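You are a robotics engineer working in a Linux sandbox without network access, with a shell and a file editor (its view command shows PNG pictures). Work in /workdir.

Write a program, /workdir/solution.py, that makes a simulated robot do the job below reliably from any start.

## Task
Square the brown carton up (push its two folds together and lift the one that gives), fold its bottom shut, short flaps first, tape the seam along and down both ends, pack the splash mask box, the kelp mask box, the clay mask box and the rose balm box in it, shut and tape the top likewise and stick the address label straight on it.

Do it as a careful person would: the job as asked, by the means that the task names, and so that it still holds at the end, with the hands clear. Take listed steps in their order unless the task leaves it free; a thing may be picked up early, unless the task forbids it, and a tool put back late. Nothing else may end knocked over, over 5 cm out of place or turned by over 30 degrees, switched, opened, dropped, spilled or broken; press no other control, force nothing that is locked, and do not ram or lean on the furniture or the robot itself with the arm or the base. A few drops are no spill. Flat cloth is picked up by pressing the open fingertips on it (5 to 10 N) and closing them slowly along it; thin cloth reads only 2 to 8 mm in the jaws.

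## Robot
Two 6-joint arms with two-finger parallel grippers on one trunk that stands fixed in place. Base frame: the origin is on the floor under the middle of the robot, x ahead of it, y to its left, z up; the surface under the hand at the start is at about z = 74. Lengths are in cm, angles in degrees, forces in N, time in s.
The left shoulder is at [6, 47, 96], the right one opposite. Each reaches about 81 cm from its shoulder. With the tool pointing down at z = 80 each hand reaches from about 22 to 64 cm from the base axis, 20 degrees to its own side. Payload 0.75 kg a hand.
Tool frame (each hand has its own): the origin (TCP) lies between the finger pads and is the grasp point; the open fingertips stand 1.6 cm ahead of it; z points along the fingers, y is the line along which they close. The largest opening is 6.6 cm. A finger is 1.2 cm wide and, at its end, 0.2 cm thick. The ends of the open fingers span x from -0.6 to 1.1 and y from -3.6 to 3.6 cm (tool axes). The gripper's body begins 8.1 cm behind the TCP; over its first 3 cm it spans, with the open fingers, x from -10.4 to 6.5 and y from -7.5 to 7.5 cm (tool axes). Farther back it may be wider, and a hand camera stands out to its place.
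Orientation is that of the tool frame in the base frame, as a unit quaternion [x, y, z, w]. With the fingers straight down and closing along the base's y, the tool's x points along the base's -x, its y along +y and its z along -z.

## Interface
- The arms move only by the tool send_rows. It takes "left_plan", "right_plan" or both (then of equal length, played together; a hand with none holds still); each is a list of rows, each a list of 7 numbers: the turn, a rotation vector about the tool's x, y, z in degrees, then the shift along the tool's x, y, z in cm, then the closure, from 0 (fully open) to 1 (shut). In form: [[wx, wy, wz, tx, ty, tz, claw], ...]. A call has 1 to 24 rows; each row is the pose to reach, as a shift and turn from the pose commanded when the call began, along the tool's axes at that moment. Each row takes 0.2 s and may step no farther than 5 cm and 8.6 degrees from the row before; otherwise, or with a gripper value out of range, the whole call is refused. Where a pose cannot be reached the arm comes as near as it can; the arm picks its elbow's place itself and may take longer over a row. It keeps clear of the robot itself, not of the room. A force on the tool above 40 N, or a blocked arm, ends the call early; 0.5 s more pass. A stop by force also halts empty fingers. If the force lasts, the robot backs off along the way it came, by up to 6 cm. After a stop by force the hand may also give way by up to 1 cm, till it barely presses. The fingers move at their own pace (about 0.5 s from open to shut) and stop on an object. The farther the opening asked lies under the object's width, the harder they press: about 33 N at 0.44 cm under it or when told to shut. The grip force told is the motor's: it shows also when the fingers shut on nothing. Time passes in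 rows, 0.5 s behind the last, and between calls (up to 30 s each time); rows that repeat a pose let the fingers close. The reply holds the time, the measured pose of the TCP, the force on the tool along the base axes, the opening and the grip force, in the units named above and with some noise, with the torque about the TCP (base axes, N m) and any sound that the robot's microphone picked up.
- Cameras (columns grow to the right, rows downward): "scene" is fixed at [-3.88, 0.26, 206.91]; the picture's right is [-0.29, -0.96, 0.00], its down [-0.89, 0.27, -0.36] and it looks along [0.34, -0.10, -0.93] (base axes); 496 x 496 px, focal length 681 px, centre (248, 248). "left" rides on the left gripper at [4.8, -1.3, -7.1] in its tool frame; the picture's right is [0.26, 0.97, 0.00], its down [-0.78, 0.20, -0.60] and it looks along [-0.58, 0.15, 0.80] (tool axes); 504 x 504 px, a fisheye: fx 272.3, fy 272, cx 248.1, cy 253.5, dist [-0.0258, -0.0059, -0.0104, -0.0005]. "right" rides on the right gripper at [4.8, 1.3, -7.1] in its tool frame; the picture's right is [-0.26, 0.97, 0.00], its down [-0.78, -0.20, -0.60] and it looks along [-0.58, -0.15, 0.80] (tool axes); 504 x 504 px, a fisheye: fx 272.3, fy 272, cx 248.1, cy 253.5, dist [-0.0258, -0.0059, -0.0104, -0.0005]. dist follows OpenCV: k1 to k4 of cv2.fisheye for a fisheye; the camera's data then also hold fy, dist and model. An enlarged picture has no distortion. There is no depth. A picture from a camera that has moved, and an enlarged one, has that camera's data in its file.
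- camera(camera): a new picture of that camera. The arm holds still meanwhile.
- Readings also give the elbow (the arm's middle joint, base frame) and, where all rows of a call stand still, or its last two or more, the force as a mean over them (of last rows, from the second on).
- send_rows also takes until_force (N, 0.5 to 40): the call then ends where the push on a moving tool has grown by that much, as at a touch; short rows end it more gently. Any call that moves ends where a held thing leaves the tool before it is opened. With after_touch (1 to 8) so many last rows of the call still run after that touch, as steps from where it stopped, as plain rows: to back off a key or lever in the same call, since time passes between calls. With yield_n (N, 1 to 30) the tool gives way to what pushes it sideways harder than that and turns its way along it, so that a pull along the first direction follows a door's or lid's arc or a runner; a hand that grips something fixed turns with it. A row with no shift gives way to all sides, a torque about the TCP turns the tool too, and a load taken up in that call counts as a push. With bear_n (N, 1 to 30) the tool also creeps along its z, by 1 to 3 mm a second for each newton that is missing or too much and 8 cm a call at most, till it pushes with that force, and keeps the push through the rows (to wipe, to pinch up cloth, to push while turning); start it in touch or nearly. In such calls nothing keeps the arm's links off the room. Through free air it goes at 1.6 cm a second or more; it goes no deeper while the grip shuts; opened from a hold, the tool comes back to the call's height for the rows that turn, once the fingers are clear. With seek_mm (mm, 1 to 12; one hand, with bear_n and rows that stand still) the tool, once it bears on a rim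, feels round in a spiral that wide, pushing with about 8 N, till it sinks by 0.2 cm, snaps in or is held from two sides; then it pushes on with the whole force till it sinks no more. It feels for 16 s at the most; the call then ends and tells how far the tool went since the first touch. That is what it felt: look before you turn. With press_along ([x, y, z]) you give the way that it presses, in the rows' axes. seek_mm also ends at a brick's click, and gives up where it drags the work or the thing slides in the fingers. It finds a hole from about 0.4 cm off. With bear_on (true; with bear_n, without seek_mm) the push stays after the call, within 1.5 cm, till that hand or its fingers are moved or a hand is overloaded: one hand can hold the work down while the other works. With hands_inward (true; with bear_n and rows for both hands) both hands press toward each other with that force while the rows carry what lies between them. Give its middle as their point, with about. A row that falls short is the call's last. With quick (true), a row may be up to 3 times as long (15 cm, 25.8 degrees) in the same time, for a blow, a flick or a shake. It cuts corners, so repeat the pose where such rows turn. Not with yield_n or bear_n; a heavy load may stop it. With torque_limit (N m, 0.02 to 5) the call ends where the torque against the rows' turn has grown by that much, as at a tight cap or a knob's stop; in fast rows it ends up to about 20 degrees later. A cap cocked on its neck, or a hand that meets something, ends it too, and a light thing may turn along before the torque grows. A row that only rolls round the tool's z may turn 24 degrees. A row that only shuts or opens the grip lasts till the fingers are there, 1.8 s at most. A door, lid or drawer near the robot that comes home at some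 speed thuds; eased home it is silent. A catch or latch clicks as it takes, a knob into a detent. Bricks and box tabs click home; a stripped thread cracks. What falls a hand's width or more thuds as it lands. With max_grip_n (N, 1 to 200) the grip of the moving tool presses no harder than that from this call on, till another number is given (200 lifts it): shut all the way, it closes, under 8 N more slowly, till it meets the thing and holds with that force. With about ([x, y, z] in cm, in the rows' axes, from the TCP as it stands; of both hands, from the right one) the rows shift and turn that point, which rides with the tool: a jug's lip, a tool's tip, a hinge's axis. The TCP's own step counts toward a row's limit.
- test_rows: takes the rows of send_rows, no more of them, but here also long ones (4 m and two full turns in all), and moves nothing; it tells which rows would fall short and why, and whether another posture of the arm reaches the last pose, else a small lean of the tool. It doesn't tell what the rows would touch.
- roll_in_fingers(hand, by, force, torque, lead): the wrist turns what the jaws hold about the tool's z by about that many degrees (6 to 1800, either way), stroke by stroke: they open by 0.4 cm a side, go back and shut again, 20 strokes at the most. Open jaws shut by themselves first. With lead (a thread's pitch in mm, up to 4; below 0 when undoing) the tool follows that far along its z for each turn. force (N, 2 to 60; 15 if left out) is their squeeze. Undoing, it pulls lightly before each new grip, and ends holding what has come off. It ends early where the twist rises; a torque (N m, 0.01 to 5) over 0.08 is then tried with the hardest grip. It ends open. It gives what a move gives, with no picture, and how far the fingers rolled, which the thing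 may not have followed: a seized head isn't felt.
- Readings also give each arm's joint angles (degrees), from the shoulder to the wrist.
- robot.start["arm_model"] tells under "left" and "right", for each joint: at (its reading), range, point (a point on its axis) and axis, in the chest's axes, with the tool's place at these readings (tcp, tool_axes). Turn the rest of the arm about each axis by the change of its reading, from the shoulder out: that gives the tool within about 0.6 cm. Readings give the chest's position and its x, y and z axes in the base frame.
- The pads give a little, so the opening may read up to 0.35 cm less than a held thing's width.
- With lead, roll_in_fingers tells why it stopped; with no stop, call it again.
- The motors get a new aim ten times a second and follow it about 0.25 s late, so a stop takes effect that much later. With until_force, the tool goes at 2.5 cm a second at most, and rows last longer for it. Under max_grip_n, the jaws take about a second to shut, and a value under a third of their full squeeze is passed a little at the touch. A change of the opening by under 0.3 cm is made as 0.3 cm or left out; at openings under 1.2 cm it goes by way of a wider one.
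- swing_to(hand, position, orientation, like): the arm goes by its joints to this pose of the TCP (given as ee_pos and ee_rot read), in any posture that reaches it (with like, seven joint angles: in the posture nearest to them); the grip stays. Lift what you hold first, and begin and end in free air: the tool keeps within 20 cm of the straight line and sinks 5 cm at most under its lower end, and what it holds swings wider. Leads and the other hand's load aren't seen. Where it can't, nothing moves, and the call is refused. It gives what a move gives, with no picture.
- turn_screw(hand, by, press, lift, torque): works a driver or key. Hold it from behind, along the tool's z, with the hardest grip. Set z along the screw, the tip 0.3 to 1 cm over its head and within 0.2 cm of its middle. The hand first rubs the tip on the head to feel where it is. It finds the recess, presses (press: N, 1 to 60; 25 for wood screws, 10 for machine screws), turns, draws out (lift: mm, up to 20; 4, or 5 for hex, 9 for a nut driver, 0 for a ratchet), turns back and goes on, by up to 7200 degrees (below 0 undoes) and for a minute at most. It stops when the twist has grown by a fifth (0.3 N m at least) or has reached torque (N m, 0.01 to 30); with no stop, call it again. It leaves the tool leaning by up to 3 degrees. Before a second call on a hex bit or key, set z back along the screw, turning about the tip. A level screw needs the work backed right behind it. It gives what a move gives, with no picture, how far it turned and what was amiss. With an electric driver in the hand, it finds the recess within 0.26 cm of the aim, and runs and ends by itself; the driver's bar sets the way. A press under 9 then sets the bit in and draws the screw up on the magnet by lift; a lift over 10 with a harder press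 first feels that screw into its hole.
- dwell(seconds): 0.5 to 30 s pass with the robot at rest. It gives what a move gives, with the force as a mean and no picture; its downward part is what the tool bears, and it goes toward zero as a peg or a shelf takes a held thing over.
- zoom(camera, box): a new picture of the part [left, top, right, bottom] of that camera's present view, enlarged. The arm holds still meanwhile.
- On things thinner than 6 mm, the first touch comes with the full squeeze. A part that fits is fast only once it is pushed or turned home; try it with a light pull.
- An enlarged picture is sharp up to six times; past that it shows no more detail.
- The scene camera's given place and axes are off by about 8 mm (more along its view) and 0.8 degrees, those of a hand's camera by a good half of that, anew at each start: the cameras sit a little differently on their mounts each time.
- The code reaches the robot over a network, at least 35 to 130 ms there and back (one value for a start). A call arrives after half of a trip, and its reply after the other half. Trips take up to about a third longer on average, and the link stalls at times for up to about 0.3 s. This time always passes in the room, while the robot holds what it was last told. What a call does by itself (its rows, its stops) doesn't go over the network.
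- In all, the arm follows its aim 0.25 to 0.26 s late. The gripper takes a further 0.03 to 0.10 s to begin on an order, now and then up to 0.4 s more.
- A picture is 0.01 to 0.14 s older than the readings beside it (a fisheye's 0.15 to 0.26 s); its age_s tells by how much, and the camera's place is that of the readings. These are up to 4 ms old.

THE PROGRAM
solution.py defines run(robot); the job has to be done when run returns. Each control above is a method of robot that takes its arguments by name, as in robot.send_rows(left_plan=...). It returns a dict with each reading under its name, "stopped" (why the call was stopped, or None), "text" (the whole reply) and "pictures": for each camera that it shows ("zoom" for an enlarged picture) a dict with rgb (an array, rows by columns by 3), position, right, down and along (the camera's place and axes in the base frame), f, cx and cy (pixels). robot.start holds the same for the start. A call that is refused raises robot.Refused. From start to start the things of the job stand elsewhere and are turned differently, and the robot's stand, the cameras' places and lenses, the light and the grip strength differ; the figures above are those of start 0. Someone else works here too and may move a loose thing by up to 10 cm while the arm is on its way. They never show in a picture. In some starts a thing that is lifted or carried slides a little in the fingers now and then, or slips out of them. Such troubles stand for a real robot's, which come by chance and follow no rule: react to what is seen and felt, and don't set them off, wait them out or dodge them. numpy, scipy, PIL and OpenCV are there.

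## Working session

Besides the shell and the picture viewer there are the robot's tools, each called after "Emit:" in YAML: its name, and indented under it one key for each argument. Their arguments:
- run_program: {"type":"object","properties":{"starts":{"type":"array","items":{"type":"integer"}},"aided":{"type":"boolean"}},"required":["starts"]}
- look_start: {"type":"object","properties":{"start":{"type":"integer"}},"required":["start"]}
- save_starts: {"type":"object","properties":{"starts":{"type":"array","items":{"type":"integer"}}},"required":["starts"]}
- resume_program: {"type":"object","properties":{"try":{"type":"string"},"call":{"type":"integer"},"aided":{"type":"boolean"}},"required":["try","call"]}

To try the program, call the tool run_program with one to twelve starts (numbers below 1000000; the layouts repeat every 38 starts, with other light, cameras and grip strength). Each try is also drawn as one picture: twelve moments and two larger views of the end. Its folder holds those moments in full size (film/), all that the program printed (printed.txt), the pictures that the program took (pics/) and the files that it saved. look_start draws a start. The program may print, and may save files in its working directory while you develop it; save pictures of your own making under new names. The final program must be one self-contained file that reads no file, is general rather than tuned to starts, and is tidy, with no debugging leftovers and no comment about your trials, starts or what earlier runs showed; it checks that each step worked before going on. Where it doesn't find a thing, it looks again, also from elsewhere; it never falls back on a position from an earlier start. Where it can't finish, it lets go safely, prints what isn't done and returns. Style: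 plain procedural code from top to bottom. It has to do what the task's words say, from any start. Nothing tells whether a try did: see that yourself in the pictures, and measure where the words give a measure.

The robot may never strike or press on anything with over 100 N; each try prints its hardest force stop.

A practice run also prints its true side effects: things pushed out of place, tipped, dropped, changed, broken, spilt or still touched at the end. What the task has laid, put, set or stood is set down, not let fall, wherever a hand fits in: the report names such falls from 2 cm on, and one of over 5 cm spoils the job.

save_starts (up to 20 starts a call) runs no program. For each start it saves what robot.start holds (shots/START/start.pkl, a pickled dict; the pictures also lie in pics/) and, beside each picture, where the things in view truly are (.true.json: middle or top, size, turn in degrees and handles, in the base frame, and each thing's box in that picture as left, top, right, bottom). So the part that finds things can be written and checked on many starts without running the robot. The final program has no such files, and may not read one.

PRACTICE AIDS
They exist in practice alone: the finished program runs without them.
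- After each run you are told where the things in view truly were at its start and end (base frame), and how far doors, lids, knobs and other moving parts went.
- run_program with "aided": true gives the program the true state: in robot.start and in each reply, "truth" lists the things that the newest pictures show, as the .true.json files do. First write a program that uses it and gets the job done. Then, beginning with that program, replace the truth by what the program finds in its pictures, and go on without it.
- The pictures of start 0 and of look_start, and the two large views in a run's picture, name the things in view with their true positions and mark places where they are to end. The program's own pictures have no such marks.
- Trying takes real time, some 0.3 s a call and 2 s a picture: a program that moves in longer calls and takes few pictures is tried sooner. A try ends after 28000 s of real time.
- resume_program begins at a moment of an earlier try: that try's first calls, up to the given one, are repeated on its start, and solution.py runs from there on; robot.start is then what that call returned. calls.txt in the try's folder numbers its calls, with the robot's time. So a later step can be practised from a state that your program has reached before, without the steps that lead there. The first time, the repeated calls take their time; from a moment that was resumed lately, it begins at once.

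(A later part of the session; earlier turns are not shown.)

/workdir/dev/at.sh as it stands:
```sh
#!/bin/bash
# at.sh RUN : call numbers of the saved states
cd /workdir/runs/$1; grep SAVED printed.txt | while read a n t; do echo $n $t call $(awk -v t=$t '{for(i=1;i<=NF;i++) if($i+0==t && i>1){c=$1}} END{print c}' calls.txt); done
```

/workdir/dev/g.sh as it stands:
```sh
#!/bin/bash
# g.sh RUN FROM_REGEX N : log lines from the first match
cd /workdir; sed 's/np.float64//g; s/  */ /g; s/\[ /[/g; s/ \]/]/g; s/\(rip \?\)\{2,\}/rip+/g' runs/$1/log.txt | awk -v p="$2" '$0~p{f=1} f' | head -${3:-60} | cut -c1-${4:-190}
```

```bash
cd /workdir; cat src/i_tape.py
```

```text
# ---------------------------------------------------------------- the tape gun

HANDLE, HANDLE_END, HANDLE_SIZE, GUN_WEIGHT = vec(-8.6, -2.7, -0.7), vec(-16, -2.7, 0), 2.2, 4
WALL_WAY, TOP_WAY = END + ROLLER_RADIUS - 0.2, TOP + ROLLER_RADIUS - 0.2  # where the roller's axle goes


def gun_grip(x, around=()):
    """The right hand's working grip on the gun that lies flat at x, as slanted as the wrist allows, or None."""
    for slant, skew in product(range(30, -1, -3), (0, 3, -3, 6, -6)) if len(x) == 3 else ():
        pose = attach(on_table('gun', x), (HANDLE, about_z(skew) @ about_y(-slant) @ tool(-Z, X)))
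        if leeway('right', [shifted(pose, 16 * Z), pose]) > 0.5 and gap_between(hand_parts(pose, 6.6), around) > 0:
            return pose
    return None


def at_home():
    off = S.spot['gun'][:3] - S.home
    return not perched('gun') and norm(off[:2]) < 3 and abs(wrap(off[2])) < 15


def held_gun(change=np.zeros(6)):
    """The gun's pose in the right hand, turned about the handle and shifted by that change."""
    place, axes = attach(pose_of('right'), invert(S.hold['right']))
    turned = axes @ turn(change[:3])
    return place + axes @ (HANDLE + change[3:]) - turned @ HANDLE, turned


def hold_gun(frame):
    S.hold['right'], S.carrying['right'] = attach(invert(frame), pose_of('right')), 'gun'
    place, axes = invert(S.hold['right'])
    S.load['right'], S.point['right'] = placed(GUN, place, axes), place + axes @ ROLLER


def take_gun():
    """Lifts the gun by its handle; its head then droops. False if it had moved or was missed."""
    park('left')
    grip('right', 0)
    if not approach('gun', 'right', shifted(gun_grip(S.spot['gun'], others('gun')), 3 * Z)):
        return False
    pose = gun_grip(S.spot['gun'], others('gun'))
    if not pose:
        return False
    travel('right', shifted(pose, 6 * Z))
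    settle('right')
    go({'right': pose}, step=1.5)
    grip('right', 1)
    status('right', 'gripped') #dev
    if not holds('right', HANDLE_SIZE):
        grip('right', 0)
        shift('right', 10 * Z)
        return False
    hold_gun(on_table('gun', S.spot['gun']))
    S.home, S.borrowed = S.home if S.borrowed or at_home() else S.spot['gun'], True
    del S.parts['gun']
    move({'right': shifted(pose, 16 * Z)}, step=2, pushes={'right': GUN_WEIGHT * Z})
    hold_gun(held_gun(vec(0, 44 - np.degrees(np.arccos(-S.hold['right'][1][2, 2])), 0, 0, 0, 0)))
    return True


def end_grip(x, slant, side, by=0 * Z):
    """The right hand, either way round, on the handle's end of the gun that lies at x on either face."""
    place, axes = on_table('gun', x)
    level = axes * vec(1, *[np.sign(axes[2, 2])] * 2)
    return leaning('right', place + axes @ HANDLE_END - 1.6 * Z + by, level @ about_y(-slant) @ tool(-Z, side * X),
                   2, 12 + int(by[2]))


def hanging_way(x):
    """Which way round to take the handle's end of the gun that lies at x, and how to lift it, or None."""
    inward, face = heading(yaw_of(shoulder('right') - vec(*x[:2], 0))), np.sign(on_table('gun', x)[1][2, 2])
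    for side, slant, nearer in product((-face, face), (15, 0, 30, -15, -30), (0, 8)):
        way = [end_grip(x, slant, side, share * (33 * Z + nearer * inward)) for share in (0, 0.3, 1)]
        if workable('right', way[0], others('gun'), 5) and leeway('right', way) > 0.5:
            return side, way
    return None


def homing_way(side):
    """The way from where the gun hangs by its handle's end, round its nose, down to where it lies at home."""
    arc = [28 * ((1 - cos(a)) * heading(S.home[2]) + sin(a) * Z) + 5 * Z * (a == 70) for a in (70, 65, 45, 25, 10, 0)]
    return max(([end_grip(S.home, slant, side, by) for by in arc] for slant in (30, 20, 10, 0)),
               key=lambda way: min(0.8, leeway('right', way)))


def right_gun(side, way):
    """Brings a gun that lies askew home: it hangs by its handle's end, is turned round if it had
    fallen on its other face, and is laid down nose first."""
    flipped = on_table('gun', S.spot['gun'])[1][2, 2] < 0
    log('right_gun', S.spot['gun'], side, flipped) #dev
    park('left')
    grip('right', 0.25)
    pose = approach('gun', 'right', way[0])
    if not pose:
        return
    go({'right': pose}, step=1.5)
    grip('right', 1)
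    status('right', 'gripped') #dev
    if holds('right', HANDLE_SIZE):
        S.hold['right'], S.carrying['right'], S.borrowed = (0 * Z, np.eye(3)), 'gun', True
        S.load['right'] = rigid(drum(0, 0, 7, (0, 28)))
        del S.parts['gun']
        move({'right': way[1:]}, step=2, pushes={'right': GUN_WEIGHT * Z})
        travel('right', homing_way(side)[0])
        way = homing_way(-side if flipped else side)
        swing({'right': [inverse('right', way[0])]})
        log('hangs', S.robot.camera(camera='scene')['t']) #dev
        move({'right': way[1:]}, step=1.5, hold=1, pushes={'right': 0 * Z})
        S.spot['gun'] = S.home
    let_go('right', 0.25)
    shift('right', 10 * Z, step=2.5)
    seek('gun')


def fetch_gun():
    for _ in range(7):
        if gun_grip(S.spot['gun'], others('gun')):
            if take_gun():
                return
        elif hanging_way(S.spot['gun']):
            right_gun(*hanging_way(S.spot['gun']))
        elif not drag('gun', hanging_way, GUN_WEIGHT):
            break
    raise Failed('the tape gun cannot be taken up')


def see_gun():
    """Measures how the gun sits in the hand."""
    views = glance(held_gun()[0], 22, *HANDS)
    x, support = max((fit(lambda x: placed(GUN, *held_gun(x)), (0, droop, 0, 0, 0, 0), (3, 4, 3, 0.4, 0.1, 0.3),
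                          views, others()) for droop in range(-15, 16, 5)), key=lambda result: result[1])
    log('  gun fit', x, '%.2f' % support) #dev
    if support < 0.3:
        raise Failed('the tape gun does not sit in the hand as it should')
    hold_gun(held_gun(x))


def return_gun():
    """Lays the gun back where it was, head first."""
    park('left')
    pose = gun_grip(S.home)
    travel('right', shifted(pose, 14 * Z))
    go({'right': shifted(pose, 8 * Z)})
    move({'right': pose}, step=1.2, hold=1, pushes={'right': 0 * Z})
    let_go('right')
    note('gun', S.home)
    shift('right', 10 * Z, step=2.5)
    confirm('gun', glance(on_table('gun', S.home)[0], 22, 'right'))
    S.borrowed = not at_home()


def gun_frame(frame, spot, lean):
    """The gun's pose with its roller at a spot of the carton; it leans forward by `lean`."""
    axes = frame[1] @ about_y(-lean) @ np.column_stack([-Z, X, -Y])
    return frame[0] + frame[1] @ spot - axes @ ROLLER, axes


def holding_pose(frame, height=0.0):
    """The left hand's open fingertips on both long flaps."""
    return by_tip(frame[0] + frame[1] @ vec(-6.5, 0, TOP + 0.5 + height), frame[1] @ tool(0.6 * X - Z, -X))


def steadying_pose(frame, height=0.0):
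    """The left hand's shut fingertips on the far long flap, beside the tape."""
    return by_tip(frame[0] + frame[1] @ vec(-3, 5.6, TOP + 0.5 + height), frame[1] @ tool(vec(0.4, -1.05, -1), Y))


def hold_flaps(frame):
    go({'left': holding_pose(frame, 5.5)})
    work({'left': [holding_pose(frame, height) for height in (4.5, 3.5, 2.5, 1.5, 0.7, 0)]}, 16)
    move({'left': holding_pose(frame)}, hold=2, pushes={'left': -16 * Z})
    status('left', 'holding'); tell() #dev
    if lag('left')[2] < -0.9:
        raise Failed('the long flaps do not shut')


def roll(frame, *steps):
    """Takes the roller through points of the seam's plane, each with the gun's lean, a push along the
    carton and one down. Returns how often the tape was heard to run off the roll."""
    before = S.heard.count('rip')
    for x, z, lean, along, down in steps:
        S.side = np.clip(S.side + 2 * lag('right') @ frame[1][:, 1], -3, 3)
        if not move({'right': attach(gun_frame(frame, vec(x, 0, z), lean), S.hold['right'])}, step=0.8, angle=4,
                    pushes={'right': frame[1] @ vec(along, S.side, GUN_WEIGHT - down)}) or norm(lag('right')) > 3.5:
            raise Failed('the tape gun caught on something')
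    h = S.heard; where('%.1f %.1f %d r%d' % (x, z, lean, h.count('rip') - before)); S.heard = h #dev
    return S.heard.count('rip') - before


def roll_on_wall(frame, end, heights, lean):
    """Presses the roller on the far (1) or near (-1) wall and rolls it through these heights, harder
    if no tape runs off. Returns where along the carton it went (the gun gives in the grip) and the push."""
    x = end * WALL_WAY
    for push in -end * vec(4, 5.5, 7):
        roll(frame, (x + 0.7 * end, heights[0], lean, 0, 0), *[(x, heights[0], lean, push, 0)] * 2)
        pressed = x - end * np.clip(end * lag('right') @ frame[1][:, 0], 0, 1.2)
        if roll(frame, *((pressed, z, lean, push, 0) for z in heights)):
            return pressed, push
        roll(frame, (x + end, heights[-1], lean, 0, 0))
        see_gun()
    raise Failed('the tape does not stick to the end of the carton')


def lay_tape(frame):
    """One strip up the far end, along the seam and down the near end, where it is cut."""
    S.side, S.heard, way = 0, '', frame
    roll(way, (WALL_WAY + 4, 0.7, -5, 0, 0))
    settle('right')
    x, push = roll_on_wall(way, 1, (0.7, 2.2, 4), -5)
    roll(way, (x, 5.5, -5, push, 0), (x, 6.8, -5, -3, 0), (12.4, 8.8, -5, 0, 0), (10, 8.8, -5, 0, 0))
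    for _ in range(2):  # the top's height is felt with the roller
        roll(way, (10, TOP_WAY, -5, 0, 7))
        way = shifted(way, -np.clip(lag('right')[2], -0.6, 0.6) * Z)
    first = roll(way, *((x, TOP_WAY, -5, -2, 7) for x in (8, 5, 2, -2)))
    ease('left')
    shift('left', 5 * Z - 3 * frame[1][:, 0])
    grip('left', 1)
    move({'left': [steadying_pose(frame, 8), steadying_pose(frame, 1.5)]})
    move({'left': steadying_pose(frame)}, step=0.5, hold=2, pushes={'left': -14 * Z})
    second = roll(way, (-4.5, TOP_WAY, 0, -1, 7), (-7, TOP_WAY, 10, -1, 6), (-9, TOP_WAY, 25, -1, 5),
                  (-10.5, TOP_WAY, 40, -1, 4.5), (-11.3, TOP_WAY, 44, -2, 2))
    roll(way, (-13, 7, 54, -1, 0))
    for x in (-13.5, -14.2, -14.9, -15.6):
        roll(way, (x, 4.9, 68, -1, 0))
        if lag('right')[2] > -0.6:
            break
    x, push = roll_on_wall(way, -1, (4.9, 3.6, 2.4), 68)
    whole = min(first, second) >= 2 and 'snap' not in S.heard
    roll(way, (x, 1.4, 68, push, 0), *((x, 1.4, lean, 2.5, 0) for lean in (50, 36, 24)),
         (-WALL_WAY - 3, 1.4, 24, 0, 0), (-WALL_WAY - 7, 3, 24, 0, 0), (-WALL_WAY - 7, 12, 24, 0, 0))
    ease('left')
    shift('left', 8 * Z)
    log('heard', first, second, S.heard) #dev
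    if not whole:
        raise Failed('the tape broke on its way')


STRIP = block((-10, 10), (-2.4, 2.4), (TOP - 0.02, TOP))


def tape_seam():
    """Holds the long flaps shut, tapes them, puts the gun back and looks at the strip."""
    if S.stance not in S.taped:
        slide_carton(S.taping)
        fetch_gun()
        frame = carton_frame()
        travel('right', attach(gun_frame(frame, vec(END + 8, 0, TOP + 4), -10), S.hold['right']))
        grip('left', 0)
        travel('left', holding_pose(frame, 8))
        hold_flaps(frame)
        note_carton(S.spot['carton'], S.stance, S.corner, SHUT)
        see_gun()
        lay_tape(frame)
        S.taped.add(S.stance)
        return_gun()
    for _ in range(2):
        if S.borrowed:
            fetch_gun()
            return_gun()
    note_carton(S.spot['carton'], S.stance, S.corner, SHUT)
    views = see_carton()
    x, support = max((fit(lambda x: [(STRIP, *attach(carton_frame(), (x[0] * Y, about_z(x[1]))))], (side, 0), (0.5, 2), views)
                      for side in (0, 1, -1)), key=lambda result: result[1])
    log('strip', x, '%.2f' % support) #dev
    if support < 0.3 or abs(x[0]) > 1.6:
        S.taped.remove(S.stance)
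        raise Failed('the tape does not lie along the seam')
```

```bash
cd /workdir; dev/at.sh 115_start7; dev/g.sh 115_start7 "SAVED s7" 130 170
```

```text
s0 197.4 call 108
s1 202.9 call 109
s2 483.3 call 322
s3 725.1 call 459
s4 886.6 call 598
s5 1006.1 call 680
s6 1287.2 call 868
s7 1472.7 call 948
```

```bash
cd /workdir; ls runs/115_start7; grep -n "s7\|s3" runs/115_start7/log.txt runs/115_start7/printed.txt | head; tail -5 runs/115_start7/printed.txt | cut -c1-300; cat dev/dev.py
```

```text
calls.txt
film
film.png
log.txt
pics
printed.txt
s0.pkl
s1.pkl
s2.pkl
s3.pkl
s4.pkl
s5.pkl
s6.pkl
s7.pkl
solution.py
runs/115_start7/printed.txt:4:SAVED s3 725.1
runs/115_start7/printed.txt:8:SAVED s7 1472.7
Trouble: the tape gun caught on something.
Trouble: the tape gun caught on something.
Trouble: a hand met something on its way.
Trouble in freeing the hands: a hand met something on its way.
Not done: tape the top, stick the label on.


# ======== dev only
import pickle,time,os
np.set_printoptions(precision=2,suppress=True,linewidth=170)
def save(name='state'):
    dwell(.5);pickle.dump({k:v for k,v in S.__dict__.items() if k not in ('robot','reply')},open(name+'.pkl','wb'));print('SAVED',name,S.reply['t'])
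def load(robot,path):
    S.__dict__.update(pickle.load(open('/workdir/runs/'+path+'.pkl','rb')));S.robot=robot;S.reply=robot.start
    S.borrowed=getattr(S,"borrowed",False);S.barred=getattr(S,'barred',set());S.taped=getattr(S,'taped',set());S.nudge=getattr(S,'nudge',0);S.peeled=getattr(S,'peeled',False)
    S.point=getattr(S,'point',{h:TIP for h in HANDS})
    if 'left_ee_pos' not in S.reply: dwell(.5)
def slim(v):
    return SimpleNamespace(**{k:x for k,x in v.__dict__.items() if k not in ('tone','depth')})
def truth(cams=('scene',)):
    t={}
    for c in cams: t.update({k['name']:k for k in S.robot.camera(camera=c).get('truth') or []})
    return t
def log(*a):
    with open('log.txt','a') as f: print(*a,file=f)
def tell(tag='',cams=('scene',)):
    t=truth(cams);o=[]
    for n,v in t.items():
        w=n.split()
        if n=='brown carton': o.insert(0,f"C{v['centre']}y{v['yaw']:.0f}t{v['tilt']}")
        elif n.startswith('brown carton') and 'now' in v and abs(v['now'])>1.5: o.append(''.join(k[0] for k in [w[2].replace('back','k')]+w[3:])+f"={v['now']:.0f}")
    log(tag,S.reply['t'],' '.join(o[:1]+sorted(o[1:])))
def status(h,tag=''):
    log(f"{tag} t{S.reply['t']} {h[0]} tip{tip_of(h)} lag{lag(h)} r{rotvec(pose_of(h)[1]@S.aim[h][1].T).round(1)} push{S.push[h].round(1)} F{vec(*S.reply[h+'_contact_force'])} w{width(h)} q{joints(h).round(0)}",(S.reply['stopped'] or '')[:30])
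_take=take
def take(r):
    _take(r)
    odd={k:v for k,v in r.items() if k not in ('text','pictures','truth','t') and v is not None and not any(w in k for w in ('ee_','force','torque','width','joint','elbow','chest','still press','stops so far','stopped in'))}
    if odd and odd!={'heard':'rip'}: log('  !',r['t'],str(odd)[:170])
_fit=fit
def fit(*a,**k):
    r=_fit(*a,**k);S.last_fit=r;return r
_confirm=confirm
def confirm(name,views):
    x=S.spot[name];ok=_confirm(name,views);log('confirm',S.reply['t'],name[:6],ok,S.spot[name],'d',S.spot[name][:3]-x[:3],'%.2f'%S.last_fit[1]);return ok
_see=see_carton
def see_carton(*a,**k):
    v=_see(*a,**k);log('see',S.reply['t'],S.spot['carton'],'corner %.1f'%S.corner,np.round(S.upper),'%.2f'%S.last_fit[1]);tell('   true');return v
def true_gun(t):
    from scipy.optimize import least_squares
    d=vec(*t['handles'][0])-vec(*t['centre'])
    def res(w):
        M=turn(w);A=M[:,0];y=heading(t['yaw'])
        return np.r_[(M@vec(-9.34,-1.7,0)-d)/.05,(np.degrees(np.arccos(np.clip(M[2,2],-1,1)))-t['tilt'])/.3,(A[0]*y[1]-A[1]*y[0])/(.005*np.hypot(*A[:2])+.002)]
    M=turn(least_squares(res,rotvec(held_gun()[1])).x)
    return vec(*t['centre'])+M@vec(3.15,.77,0),M
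def where(tag='',cams=('scene','right','left')):
    t={}
    for c in cams:
        t.update(truth((c,)))
        if 'red tape gun' in t and 'brown carton inside top' in t: break
    if 'brown carton inside top' in t: k=t['brown carton inside top'];S.true_frame=vec(*k['centre'][:2],74+STANCES[S.stance]),about_z(carton_frame()[1][0,0]*0+S.spot['carton'][2]+wrap(k['yaw']-S.spot['carton'][2],180))
    if 'red tape gun' not in t: return log(tag,'no truth')
    c,M=true_gun(t['red tape gun']);F=getattr(S,'true_frame',carton_frame());r=F[1].T@(c+M@ROLLER-F[0]);G=F[1].T@M;f=carton_frame()
    log(tag,r.round(1),'L%.0f'%np.degrees(np.arctan2(G[0,0],-G[2,0])),'ax',np.degrees(G[::2,2]).round(),'mine',(f[1].T@(attach(held_gun(),(ROLLER,np.eye(3)))[0]-f[0])).round(1),'F',(f[1].T@vec(*S.reply['right_contact_force'])).round(),'w',width('right'),S.heard[-8:]);S.heard=''
```

```bash
cd /workdir; dev/g.sh 115_start7 "t14[89][0-9]\\\\.|see 14[789]" 110 150
```

```text
see 1470.0 [36.89 -2.53 -18.3] corner 90.2 [51. 91. 52. 84.] 0.61
 true 1470.0 C[34.7, -9.8, 79.7]y162t90 ftf=53 ktf=53 kw=90 lbf=90 ltf=87 lw=90 rtf=87 rw=90
== 8 tape the top 1472.7 cpu 101
slide [40. -10.5 -34.] room 1.8 [5.01 15.13 0.]
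0 span -0.1 [-0.61 -0.32 -0.14] [-0.07 0.26 0.26]
 1497.4 C[34.8, -9.8, 79.7]y162t90 ftf=53 ktf=53 kw=90 lbf=90 ltf=87 lw=90 rtf=87 rw=90
3 span -0.0 [-0.58 -0.56 0.04] [0.09 -0.07 0.19]
 1501.9 C[36.0, -16.5, 79.7]y147t90 ftf=53 ktf=53 kw=90 lbf=90 ltf=87 lw=90 rtf=87 rw=90
see 1521.4 [39.84 -10.31 -33.44] corner 90.0 [51. 91. 52. 84.] 0.60
 true 1521.4 C[35.8, -16.7, 79.7]y147t90 ftf=53 ktf=53 kw=90 lbf=90 ltf=87 lw=90 rtf=87 rw=90
confirm 1533.0 gun True [51.48 -39.39 -0.25] d [0. -0.01 -0.08] 0.67
gripped t1539.4 r tip[43.3 -42.22 74.39] lag[0.22 0.16 0.02] r[-0.2 0. -0.1] push[0. 0. 0.] F[1.4 0.9 0.] w2.16 q[9. 23. 128. -10. 15. -162.] 
holding t1564.5 l tip[34.3 -6.96 85.81] lag[0.12 0.24 -0.15] r[-0.6 -0.1 0.1] push[0. 0. -16.] F[2.5 -4. 14.1] w6.55 q[68. 39. 72. -25. 44. 49.] 
 1564.5 C[35.8, -16.7, 79.7]y147t90 ftf=90 ktf=90 kw=90 ltf=90 lw=90 rtf=90 rw=90
 gun fit [0.66 -25.14 -1.51 -0.08 0.02 0.22] 0.58
16.4 0.7 -5 r0 [16.7 0.1 0.8] L-3 ax [-1. -0.] mine [16.2 -0.3 0.3] F [1. 0. -3.] w 2.16 
12.4 0.7 -5 r1 [12.6 0.4 0.9] L-3 ax [-1. -0.] mine [12.1 0. 0.5] F [5. 2. -6.] w 2.16 rip
12.1 4.0 -5 r1 [12.8 0.4 4.1] L-2 ax [-1. -1.] mine [11.8 -0.1 3.8] F [4. 1. -7.] w 2.16 rip+
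10.0 8.8 -5 r1 [10.8 0.4 9.] L-2 ax [-2. -1.] mine [10. -0.1 8.6] F [3. 3. -3.] w 2.16 iprip+
10.0 6.8 -5 r1 [11.9 -0.3 6.6] L0 ax [2. -0.] mine [11.2 -0.6 6.2] F [2. 0. 1.] w 2.16 iprip+
10.0 6.8 -5 r0 [12.6 -0.4 5.7] L1 ax [1. 0.] mine [11.7 -0.5 5.8] F [4. 0. 2.] w 2.16 iprip+
TROUBLE the tape gun caught on something 1592.5
 t1592.5 l tip[34.27 -6.95 85.81] lag[0.15 0.23 -0.15] r[-0.6 -0.2 0.2] push[0. 0. -16.] F[0.2 0.5 16.6] w6.55 q[68. 39. 72. -25. 44. 49.] 
 t1592.5 r tip[48.41 -14.19 102.9] lag[-2.54 3.29 1.26] r[-3.7 -2.5 -2.1] push[-0. 3.6 -3.] F[11.1 -2.5 -4.4] w2.7 q[28. 5. 114. 104. 26. -116.] 
 ! 1614.3 {'heard': 'snap'}
confirm 1623.9 gun True [52.99 -39.69 5.9] d [1.27 -0.75 2.35] 0.56
see 1642.3 [33.04 -5.28 -36.69] corner 90.3 [87. 23. 85. 111.] 0.54
 true 1642.3 C[28.7, -11.5, 79.7]y143t90 ftf=90 ktf=90 kw=90 ltf=90 lw=90 rtf=90 rw=90
slide [40. -10.5 -34.] room 1.5 [9.52 12.78 0.]
0 span 0.0 [-0.61 -0.27 -0.24] [0.19 0.13 0.07]
 1673.3 C[28.7, -11.4, 79.7]y143t90 ftf=90 ktf=90 kw=90 ltf=90 lw=90 rtf=90 rw=90
3 span -0.0 [-0.59 -0.52 -0.1] [0.24 -0.13 0.05]
 1677.8 C[35.9, -16.5, 79.7]y146t90 ftf=90 ktf=90 kw=90 ltf=90 lw=90 rtf=90 rw=90
see 1696.0 [39.85 -10.12 -33.93] corner 90.5 [87. 23. 85. 111.] 0.51
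 true 1696.0 C[35.9, -16.6, 79.7]y146t90 ftf=90 ktf=90 kw=90 ltf=90 lw=90 rtf=90 rw=90
confirm 1711.9 gun True [52.99 -39.69 -1.27] d [0. 0. -7.17] 0.66
gripped t1728.4 r tip[44.95 -42.3 74.31] lag[0.03 0.08 0.1] r[-0. -0.1 0.2] push[0. 0. 0.] F[0.5 1.4 2.9] w2.18 q[8. 25. 124. -9. 16. -162.] 
holding t1751.0 l tip[34.34 -6.67 85.82] lag[0.12 0.18 -0.16] r[-0.2 0. 0.2] push[0. 0. -16.] F[-0.1 0. 17.2] w6.6 q[68. 39. 73. -24. 44. 48.] 
 1751.0 C[35.9, -16.6, 79.7]y146t90 ftf=90 ktf=90 kw=90 ltf=90 lw=90 rtf=90 rw=90
 gun fit [-0.55 -24.38 -0.85 -0.02 0.01 0.3] 0.57
16.4 0.7 -5 r0 [16.4 0.3 0.9] L-5 ax [-2. -0.] mine [16. -0.2 0.2] F [0. 0. -4.] w 2.18 
12.4 0.7 -5 r1 [12.9 0.2 1.1] L-3 ax [2. -1.] mine [12.3 -0. 0.7] F [6. 4. -5.] w 2.18 rip
12.3 4.0 -5 r1 [12.9 0. 4.3] L-2 ax [5. -1.] mine [12. -0. 3.9] F [4. 0. -8.] w 2.18 rip+
10.0 8.8 -5 r1 [10.7 0.1 9.] L-2 ax [2. -1.] mine [10. -0. 8.6] F [3. 3. -4.] w 2.18 iprip+
10.0 6.8 -5 r1 [10.7 0. 7.2] L-2 ax [1. -0.] mine [10.5 -0.2 6.6] F [1. 0. 4.] w 2.18 iprip+
10.0 6.8 -5 r0 [10.7 0. 7.2] L-2 ax [1. -0.] mine [10.4 -0.1 6.6] F [1. 0. 5.] w 2.18 iprip+
-2.0 6.8 -5 r4 [-2. -0.2 7.2] L-3 ax [2. -0.] mine [-2.4 -0.3 6.6] F [2. 2. 2.] w 2.18 iprip+
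 ! 1792.7 {'right hand out of reach, approached as far as the arm can': 'row 4 (row 4: joint 6 at its end (1 is at the shoulder); short by 0.5 cm and 
TROUBLE the tape gun caught on something 1792.7
 t1792.7 l tip[40.62 -3.95 85.82] lag[0. 0. 0.] r[0. 0. 0.] push[0. 0. 0.] F[0.7 -1.1 18.1] w0.0 q[43. 44. 73. 57. 51. -123.] 
 t1792.7 r tip[37.61 -6.14 105.2] lag[0. 0. 0.] r[0. 0. 0.] push[0. 0. 0.] F[3.7 0.5 2.7] w2.18 q[52. -2. 120. 168. 9. -176.] 
 ! 1800.8 {'right hand out of reach, approached as far as the arm can': "row 3 (row 3: the arm can't take that pose from this posture; short by 0.8 cm
 ! 1814.1 {'heard': 'snap'}
confirm 1823.7 gun True [52.29 -39.65 -0.33] d [0.58 -0.71 -3.88] 0.66
see 1842.3 [39.86 -10.16 -33.89] corner 90.2 [76. 57. 101. 91.] 0.40
 true 1842.3 C[35.9, -16.6, 79.7]y146t90 ftf=90 ktf=90 kw=90 ltf=90 lw=90 rtf=90 rw=90
confirm 1866.5 gun True [52.29 -39.67 -0.47] d [-0.01 -0.02 -0.14] 0.64
gripped t1873.7 r tip[44.24 -42.25 74.29] lag[0.08 -0.06 0.11] r[0.2 -0.1 0.5] push[0. 0. 0.] F[0.5 -0.4 1.9] w2.18 q[8. 24. 126. -7. 15. -165.] 
holding t1897.3 l tip[34.5 -6.57 85.79] lag[-0.04 0.03 -0.13] r[-0.4 -0. 0.4] push[0. 0. -16.] F[2.3 -3.4 15.4] w6.58 q[68. 39. 73. -24. 44. 49.] 
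 1897.3 C[35.9, -16.6, 79.7]y146t90 ftf=90 ktf=90 kw=90 ltf=90 lw=90 rtf=90 rw=90
 gun fit [-1.2 -22.75 -0.2 -0.01 0.09 0.3] 0.60
16.4 0.7 -5 r0 [16.3 0. 0.8] L-5 ax [-0. 0.] mine [16.1 -0.3 0.2] F [1. 2. -4.] w 2.18 
12.4 0.7 -5 r1 [12.7 0.5 1.4] L-4 ax [-3. -1.] mine [12.3 -0. 0.8] F [5. 3. -5.] w 2.18 rip
12.3 4.0 -5 r0 [12.9 0.1 4.5] L-3 ax [1. -1.] mine [12. -0.1 4.] F [4. 0. -7.] w 2.18 rip
13.4 4.0 -5 r0 [14. 0.5 4.9] L-3 ax [-1. -1.] mine [13.3 -0. 4.4] F [-2. -3. -5.] w 2.18 rip
 gun fit [0.76 0.59 1.97 0.01 -0.1 -0.01] 0.61
12.4 0.7 -5 r0 [12.8 0.2 1.3] L-4 ax [-0. -1.] mine [12.2 0. 0.8] F [8. 3. -4.] w 2.21 rip
12.2 4.0 -5 r2 [12.6 0.2 4.5] L-4 ax [0. -1.] mine [11.7 -0.1 4.1] F [6. -0. -7.] w 2.24 iprip+
10.0 8.8 -5 r1 [10.1 0.3 9.4] L-5 ax [0. -1.] mine [10. -0.1 8.8] F [4. 3. -4.] w 2.18 iprip+
10.0 6.8 -5 r0 [10.3 -0.2 7.2] L-4 ax [2. -0.] mine [10.3 -0.4 6.6] F [1. -0. 3.] w 2.18 iprip+
10.0 6.8 -5 r0 [10.4 -0.1 7.1] L-4 ax [0. -0.] mine [10.3 -0.2 6.6] F [1. -0. 4.] w 2.18 iprip+
-2.0 6.8 -5 r4 [-2.7 -0.2 7.2] L-5 ax [1. -0.] mine [-2.5 -0.2 6.5] F [1. 3. 0.] w 2.18 iprip+
 ! 1948.9 {'right hand out of reach, approached as far as the arm can': 'row 5 (row 5: joint 6 at its end (1 is at the shoulder); short by 0.4 cm and 
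TROUBLE the tape gun caught on something 1948.9
 t1948.9 l tip[40.84 -3.53 85.83] lag[0. 0. 0.] r[0. 0. 0.] push[0. 0. 0.] F[-0.6 -0.2 15.4] w0.0 q[42. 43. 73. 57. 51. -123.] 
 t1948.9 r tip[37.16 -5.73 105.26] lag[0. 0. 0.] r[0. 0. 0.] push[0. 0. 0.] F[1.8 2. 1.8] w2.18 q[52. -2. 118. 162. 4. -168.] 
 ! 1955.3 {'right hand out of reach, approached as far as the arm can': 'row 2 (row 2: joint 6 at its end (1 is at the shoulder); short by 1.5 cm and 
 ! 1965.2 {'right hand out of reach, approached as far as the arm can': 'row 6 (row 6: joint 6 at its end (1 is at the shoulder); short by 1.7 cm and 
TROUBLE a hand met something on its way 1965.2
 t1965.2 l tip[32.46 56.79 107.31] lag[0. 0. 0.] r[0. 0. 0.] push[0. 0. 0.] F[2. -0.2 1.1] w1.61 q[-23. -21. 106. 3. 85. -3.] 
 t1965.2 r tip[37.65 -10.96 110.75] lag[0. 0. 0.] r[0. 0. 0.] push[0. 0. 0.] F[-0.8 0.7 -3.5] w2.18 q[50. -13. 119. 152. -4. -173.] 
 ! 1969.9 {'right hand out of reach, approached as far as the arm can': 'row 1 (row 1: joint 6 at its end (1 is at the shoulder); short by 1.1 cm and 
 ! 1972.9 {'right hand out of reach, approached as far as the arm can': 'row 2 (row 2: joint 6 at its end (1 is at the shoulder); short by 1.1 cm and 
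```

```bash
cd /workdir; grep -n "^END\|^TOP\|ROLLER_RADIUS =\|ROLLER," src/*.py | head; for r in runs/115_* runs/112_* runs/110_*; do echo "$r: $(sed 's/  */ /g; s/\[ /[/g' $r/log.txt | grep -E '^10.0 (8.8|6.8) -5' | awk '{printf "%s ", $5}') | $(sed 's/  */ /g; s/\[ /[/g' $r/log.txt | grep 'gun fit' | awk '{printf "%s ", $4}') | $(sed 's/  */ /g; s/\[ /[/g' $r/log.txt | grep -E '^gripped.* r .*w2.1' | sed 's/.*q//' | tr '\n' ' ')"; done | cut -c1-260
```

```text
src/d_things.py:54:ROLLER, ROLLER_RADIUS = vec(11.0, -5.87, 0), 1.25
src/i_tape.py:156:    return frame[0] + frame[1] @ spot - axes @ ROLLER, axes
runs/115_start10: [9.5 [9.7 [9.7 [9.6 [9.9 [9.7  | -12.89 -7.97  | [-30. 41. 94. 45. 29. 100.]  
runs/115_start13: [10. [10.2 [10.2 [9.7 [9.8 [9.8  | 4.69 -7.8  | [-3. 29. 115. 15. 15. 156.]  [-3. 28. 117. 13. 15. 158.]  [-12. 29. 120. 72. 15. 82.]  
runs/115_start17:  |  | 
runs/115_start19: [9.9 [10. [10. [10. [10. [10.1  | 3.24 4.62  | [-17. 25. 132. 87. 21. 52.]  [-15. 25. 130. 86. 19. 55.]  
runs/115_start2:  |  | 
runs/115_start22: [10.6 [11.4 [11.7 [9.7 [9.7 [9.8 [9.8 [9.9 [10.  | 5.9 5.78 5.76  | [-30. 27. 124. 78. 20. 67.]  [-30. 28. 122. 75. 20. 70.]  [-29. 28. 122. 73. 20. 72.]  
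runs/115_start5: [10.4 [10.4 [10.4 [9.9 [10. [10.  | 3.8 4.67 -0.31 -11.26  | 
runs/115_start7: [11.1 [10.9 [10.9 [10.8 [11.9 [12.6 [10.7 [10.7 [10.7 [10.1 [10.3 [10.4  | 2.8 -25.14 -24.38 -22.75 0.59  | [9. 23. 128. -10. 15. -162.]  [8. 25. 124. -9. 16. -162.]  [8. 24. 126. -7. 15. -165.]  
runs/112_start1:  |  | 
runs/112_start22:  |  | 
runs/112_start28:  |  | 
runs/112_start33:  |  | 
runs/112_start6:  |  | 
runs/112_start9:  |  | 
runs/110_start10: [9.9 [9.7  | -13.82 -6.46  | [-30. 41. 95. 45. 28. 100.]  
runs/110_start13: [10.2 [10.3 [9.9 [10. [10.2  | -7.09 3.12 3.05 4.75 3.45  | [-3. 29. 115. 15. 15. 155.]  [-2. 29. 116. 14. 15. 157.]  [-2. 30. 113. 10. 16. 164.]  [-2. 31. 111. 7. 17. 167.]  [-10. 31. 116. 66. 14. 90.]  
runs/110_start19: [10.1 [10.2 [10.7  | 4.22 4.32 7.26  | [-17. 25. 132. 87. 21. 52.]  [-17. 25. 131. 86. 20. 55.]  [-17. 25. 131. 86. 20. 55.]  [-17. 25. 129. 84. 21. 58.]  
runs/110_start28: [10.2 [10.3  | 3.8 4.64  | [-13. 31. 115. 49. 14. 110.]  [-14. 31. 116. 67. 15. 88.]  
runs/110_start33:  |  | 
runs/110_start36: [10.2 [9.9  | 6.85 4.88  | [-37. 30. 118. 65. 24. 73.]  [-36. 31. 118. 65. 24. 73.]  
runs/110_start4: [10.4 [10.2  | 3.94 4.26  | [-39. 29. 121. 68. 23. 70.]  [-38. 30. 118. 64. 23. 75.]  
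runs/110_start5: [10.2  | 5.16  | 
```

```bash
cd /workdir; cat src/a_motion.py
```

```text
"""Sets a flat carton up, tapes its bottom, packs four boxes, tapes its top and labels it.

Lengths are in cm, angles in degrees, forces in N. All places are true places in the base frame:
the joints' zero errors and the cameras' mounts are measured first and allowed for from then on.
"""
from itertools import compress, permutations, product
from types import SimpleNamespace

import cv2
import numpy as np
from scipy.sparse import coo_matrix
from scipy.sparse.csgraph import connected_components
from scipy.linalg import block_diag
from scipy.spatial import ConvexHull
from scipy.spatial.transform import Rotation

X, Y, Z = np.eye(3)
TABLE = 74.0
SIDE = {'left': 1, 'right': -1}
HANDS = tuple(SIDE)
OTHER = {'left': 'right', 'right': 'left'}
S = SimpleNamespace()  # what the program knows at the moment


class Failed(Exception):
    """A step that can't be finished."""


class Slipped(Failed):
    """A thing has slipped out of the fingers."""


# ---------------------------------------------------------------- geometry

def vec(*values):
    return np.array(values, float)


def norm(v):
    return float(np.linalg.norm(v))


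def unit(v):
    return v / np.linalg.norm(v, axis=-1, keepdims=True)


def sin(angle):
    return np.sin(np.radians(angle))


def cos(angle):
    return np.cos(np.radians(angle))


def wrap(angle, period=360):
    return (angle + period / 2) % period - period / 2


def heading(yaw):
    return vec(cos(yaw), sin(yaw), 0)


def yaw_of(v):
    return float(np.degrees(np.arctan2(v[1], v[0])))


def turn(rotvec):
    return Rotation.from_rotvec(rotvec, degrees=True).as_matrix()


def rotvec(matrix):
    return Rotation.from_matrix(matrix).as_rotvec(degrees=True)


def about_x(angle):
    c, s = cos(angle), sin(angle)
    return np.array([[1, 0, 0], [0, c, -s], [0, s, c]])


def about_y(angle):
    c, s = cos(angle), sin(angle)
    return np.array([[c, 0, s], [0, 1, 0], [-s, 0, c]])


def about_z(angle):
    c, s = cos(angle), sin(angle)
    return np.array([[c, -s, 0], [s, c, 0], [0, 0, 1]])


def tool(along, x):
    """The tool's axes with the fingers pointing `along` and the camera's side toward `x`."""
    z = unit(along)
    y = unit(np.cross(z, x))
    return np.column_stack([np.cross(y, z), y, z])


def jaws(along, y):
    """The tool's axes with the fingers pointing `along` and closing along `y`."""
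    return tool(along, np.cross(y, along))


def by_tip(tip, axes):
    """The tool's pose that puts the middle of the fingertips at `tip`."""
    return tip - axes @ TIP, axes


def attach(frame, pose):
    return frame[0] + frame[1] @ pose[0], frame[1] @ pose[1]


def invert(pose):
    return -pose[1].T @ pose[0], pose[1].T


# ---------------------------------------------------------------- the arms

TIP = vec(0.25, 0, 1.6)
UPPER, FORE, WRIST = vec(5.95, 0, 30), 30.0, 20.0
REACH = norm(UPPER) + FORE
LIMITS = np.array([[-175, 175], [-104, 70], [2, 178], [-175, 175], [12, 126], [-175, 175]])
FRICTION = vec(0.33, 0.68, 0.52, 0.25, 0.25, 0.35)  # how far each joint trails its aim
STIFFNESS = vec(1.4, 5.4, 4.5, 0.68, 1.6, 0.4)  # N m a degree


def shoulder(hand):
    return vec(6, 47 * SIDE[hand], 96)


def chain(hand, q):
    """The tool's pose, the joints' axes and a point on each axis."""
    s, base = -SIDE[hand], shoulder(hand)
    r1 = about_z(s * q[0])
    elbow = base + r1 @ about_y(q[1]) @ UPPER
    r3 = r1 @ about_y(q[1] + q[2])
    wrist = elbow + r3[:, 2] * FORE
    r4 = r3 @ about_z(s * q[3])
    axes = r4 @ about_y(q[4]) @ about_z(s * q[5])
    return ((wrist + axes[:, 2] * WRIST, axes),
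            np.array([s * Z, r1[:, 1], r1[:, 1], s * r3[:, 2], r4[:, 1], s * axes[:, 2]]),
            np.array([base, base, elbow, wrist, wrist, wrist]))


def forward(hand, q):
    return chain(hand, q)[0]


def slack(hand, pose):
    """How much farther the arm could stretch at this pose."""
    return REACH - norm(pose[0] - WRIST * pose[1][:, 2] - shoulder(hand))


def inverse(hand, pose):
    """The joint angles, with the wrist bent the usual way; an arm that falls short is stretched."""
    s, upper = -SIDE[hand], norm(UPPER)
    w = pose[0] - WRIST * pose[1][:, 2] - shoulder(hand)
    d = min(norm(w), REACH - 0.5)
    crank = np.arctan2(UPPER[0], UPPER[2])
    q2 = np.arctan2(norm(w[:2]), w[2]) - np.arccos((upper ** 2 + d * d - FORE ** 2) / (2 * upper * d))
    q3 = np.arccos((d * d - upper ** 2 - FORE ** 2) / (2 * upper * FORE))
    m = (about_z(yaw_of(w)) @ about_y(np.degrees(q2 + q3))).T @ pose[1]
    return np.degrees([s * np.arctan2(w[1], w[0]), q2 - crank, q3 + crank, s * np.arctan2(m[1, 2], m[0, 2]),
                       np.arccos(np.clip(m[2, 2], -1, 1)), s * np.arctan2(m[2, 1], -m[2, 0])])


def leeway(hand, poses):
    """How far the arm keeps from its limits on the way through these poses; 5 degrees count as 1 cm."""
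    path = poses[:1] + [p for a, b in zip(poses, poses[1:]) for p in between(a, b, count_steps(a, b, 12, 25))]
    q = np.array([inverse(hand, pose) for pose in path])
    if np.abs(np.diff(q, axis=0)).max(initial=0) > 100:
        return -10
    return min((q - LIMITS[:, 0]).min() / 5, (LIMITS[:, 1] - q).min() / 5, *(slack(hand, pose) for pose in path))


def leaning(hand, tip, axes, spare=2.5, most=25):
    """The pose with the fingertips at `tip`, leant toward the shoulder as far as the reach asks for."""
    pivot = unit(np.cross(axes[:, 2], tip - shoulder(hand)))
    for angle in range(most + 1):
        pose = by_tip(tip, turn(angle * pivot) @ axes)
        if slack(hand, pose) > spare:
            break
    return pose


def levers(hand, q):
    """How the hand's working point shifts (m) for a radian of each joint."""
    (place, axes), joint_axes, points = chain(hand, q)
    return np.cross(joint_axes, place + axes @ S.point[hand] - points) / 100


def read_joints(hand, reply):
    return np.delete(np.array(reply[hand + '_joint angles'], float), 2)


def read_pose(hand, reply):
    return vec(*reply[hand + '_ee_pos']), Rotation.from_quat(reply[hand + '_ee_rot']).as_matrix()


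def true_pose(hand, reply, zero):
    """Where the tool is, given the joints' zero errors."""
    q = read_joints(hand, reply)
    (p, axes), (p0, axes0), (p1, axes1) = read_pose(hand, reply), forward(hand, q), forward(hand, q + zero)
    return p + p1 - p0, axes1 @ axes0.T @ axes


def joints(hand):
    return read_joints(hand, S.reply) + S.zero[hand]


def pose_of(hand):
    return true_pose(hand, S.reply, S.zero[hand])


def tip_of(hand):
    place, axes = pose_of(hand)
    return place + axes @ TIP


def lag(hand):
    """How far the hand's working point is from its aim."""
    place, axes = pose_of(hand)
    return S.aim[hand][0] - place + (S.aim[hand][1] - axes) @ S.point[hand]


def width(hand):
    return S.reply[hand + '_width']


def take(reply):
    S.reply = reply
    S.heard += reply.get('heard') or ''


def begin(robot):
    S.robot, S.reply, S.heard = robot, robot.start, ''
    S.zero = {hand: np.zeros(6) for hand in HANDS}
    S.mount = {camera: np.zeros(6) for camera in HANDS + ('scene',)}
    S.claw, S.point = {hand: 0.0 for hand in HANDS}, {hand: TIP for hand in HANDS}
    S.load, S.hold, S.packed, S.carrying, S.borrowed = {hand: [] for hand in HANDS}, {}, [], {}, False
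    S.table, S.shape, S.spot, S.parts, S.stuck, S.taped, S.barred = TABLE, dict(SHAPES), {}, {}, [], set(), set()
    S.aim, S.order, S.lead, S.push, S.nudge, S.peeled = {}, {}, {}, {}, 0.0, False
    for hand in HANDS:
        forget(hand)


def forget(hand):
    """Takes the hand's present pose for its aim."""
    S.aim[hand], S.order[hand] = pose_of(hand), read_pose(hand, S.reply)
    S.lead[hand], S.push[hand] = np.zeros(6), np.zeros(3)


def order_for(hand, q, lead, push):
    """The pose to command so that the soft joints come to q while the working point gives that push."""
    return forward(hand, q - S.zero[hand] + lead + levers(hand, q) @ push / STIFFNESS)


def between(a, b, n):
    swing = rotvec(b[1] @ a[1].T)
    return [(a[0] + (b[0] - a[0]) * k / n, turn(swing * k / n) @ a[1]) for k in range(1, n + 1)]


def count_steps(a, b, step, angle):
    return max(1, int(np.ceil(max(norm(b[0] - a[0]) / step, norm(rotvec(b[1] @ a[1].T)) / angle) - 1e-6)))


def send(paths, claws=None, pushes=None, **options):
    """Plays a list of poses for each hand together; pushes are eased in. False if it was stopped."""
    n = max(len(path) for path in paths.values())
    S.claw.update(claws or {})
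    rows = {hand: [] for hand in paths}
    last = {hand: (inverse(hand, S.aim[hand]), S.order[hand]) for hand in paths}
    for k in range(n):
        now = {}
        for hand, path in paths.items():
            q = inverse(hand, path[min(k, len(path) - 1)])
            S.lead[hand] = np.clip(S.lead[hand] + 3 * (q - last[hand][0]), -FRICTION, FRICTION)
            if pushes and hand in pushes:
                S.push[hand] = S.push[hand] + (pushes[hand] - S.push[hand]) / (n - k)
            now[hand] = q, order_for(hand, q, S.lead[hand], S.push[hand])
        parts = max(count_steps(last[hand][1], now[hand][1], 4.9, 8.5) for hand in paths)
        for hand in paths:
            rows[hand] += between(last[hand][1], now[hand][1], parts)
        last = now
    for first in range(0, len(next(iter(rows.values()))), 24):
        plans, batch = {}, {hand: rows[hand][first:first + 24] for hand in paths}
        for hand in paths:
            place, axes = S.order[hand]
            plans[hand + '_plan'] = [[*rotvec(axes.T @ a).tolist(), *(axes.T @ (p - place)).tolist(),
                                      float(S.claw[hand])] for p, a in batch[hand]]
        take(S.robot.send_rows(**plans, **options))
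        S.order.update({hand: batch[hand][-1] for hand in paths})
        stopped = S.reply['stopped'] or any('out of reach' in key for key in S.reply)
        for hand in HANDS if stopped else ():
            forget(hand)
        for hand, name in S.carrying.items():
            if width(hand) < 1 or 'left the tool' in str(stopped):
                raise Slipped(f'the {name} slipped out of the fingers')
        if stopped:
            return False
    S.aim.update({hand: path[-1] for hand, path in paths.items()})
    return True


def move(goals, step=4.0, angle=7.0, hold=0, **options):
    """Moves the hands together on straight lines; each goal is a pose or a list of poses."""
    goals = {hand: goal if isinstance(goal, list) else [goal] for hand, goal in goals.items()}
    paths = {hand: [S.aim[hand]] for hand in goals}
    for poses in zip(*goals.values()):
        n = max(count_steps(path[-1], pose, step, angle) for path, pose in zip(paths.values(), poses))
        for path, pose in zip(paths.values(), poses):
            path += between(path[-1], pose, n)
    return send({hand: path[1:] + path[-1:] * hold for hand, path in paths.items()}, **options)


def shifted(pose, by):
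    return pose[0] + by, pose[1]


def shift(hand, by, **options):
    return move({hand: shifted(S.aim[hand], by)}, **options)


def grip(hand, claw):
    send({hand: [S.aim[hand]]}, {hand: claw})


def dwell(seconds):
    take(S.robot.dwell(seconds=seconds))


def settle(*hands, within=0.15, tries=3):
    """Takes up the lag of hands that stand in free air."""
    for _ in range(tries):
        off = [hand for hand in hands if norm(lag(hand)) > within
               or norm(rotvec(S.aim[hand][1] @ pose_of(hand)[1].T)) > 0.8]
        if not off:
            return
        for hand in off:
            q = inverse(hand, pose_of(hand))
            S.order[hand] = order_for(hand, q, S.lead[hand], S.push[hand])
            rest = inverse(hand, S.aim[hand]) - q
            S.lead[hand] = np.where(np.abs(rest) > 0.08, FRICTION * np.sign(rest), S.lead[hand])
        send({hand: [S.aim[hand]] for hand in off})


def go(goals, **options):
    """Moves through free air and ends on the spot."""
    if not move(goals, **options):
        raise Failed('a hand met something on its way')
    settle(*goals)


def needed_push(hand, most):
    """The push that would take up the hand's lag."""
    arm = levers(hand, joints(hand))
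    give = 100 * arm.T @ np.diag(np.radians(1 / STIFFNESS)) @ arm
    push = S.push[hand] + 0.8 * np.linalg.solve(give + 0.08 * np.eye(3), lag(hand))
    return push * min(1, most / (norm(push) + 1e-9))


def work(goals, most, step=1.0, angle=5.0):
    """Follows lists of poses against a load, with the push that it takes but `most` at the most."""
    for poses in zip(*goals.values()):
        if not move(dict(zip(goals, poses)), step, angle, pushes={h: needed_push(h, most) for h in goals}):
            return False
    return True


def ease(*hands):
    """Takes the push off."""
    send({hand: [S.aim[hand]] * 2 for hand in hands}, pushes={hand: np.zeros(3) for hand in hands})


def joint_path(hand, postures):
    """The poses on the way from the hand's aim through these postures, straight in the joints."""
    path, a = [], inverse(hand, S.aim[hand])
    for b in postures:
        n, part = 0, None
        while not part or any(count_steps(p, q, 4.2, 7.5) > 1 for p, q in zip(part, part[1:])):
            n += 1 + n // 4
            part = [forward(hand, a + (b - a) * k / n) for k in range(n + 1)]
        path, a = path + part[1:], b
    return path


def swing(postures):
    """Goes through free air by the joints; each hand has a list of postures."""
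    if not send({hand: joint_path(hand, own) for hand, own in postures.items()}):
        raise Failed('a hand met something on its way')
```

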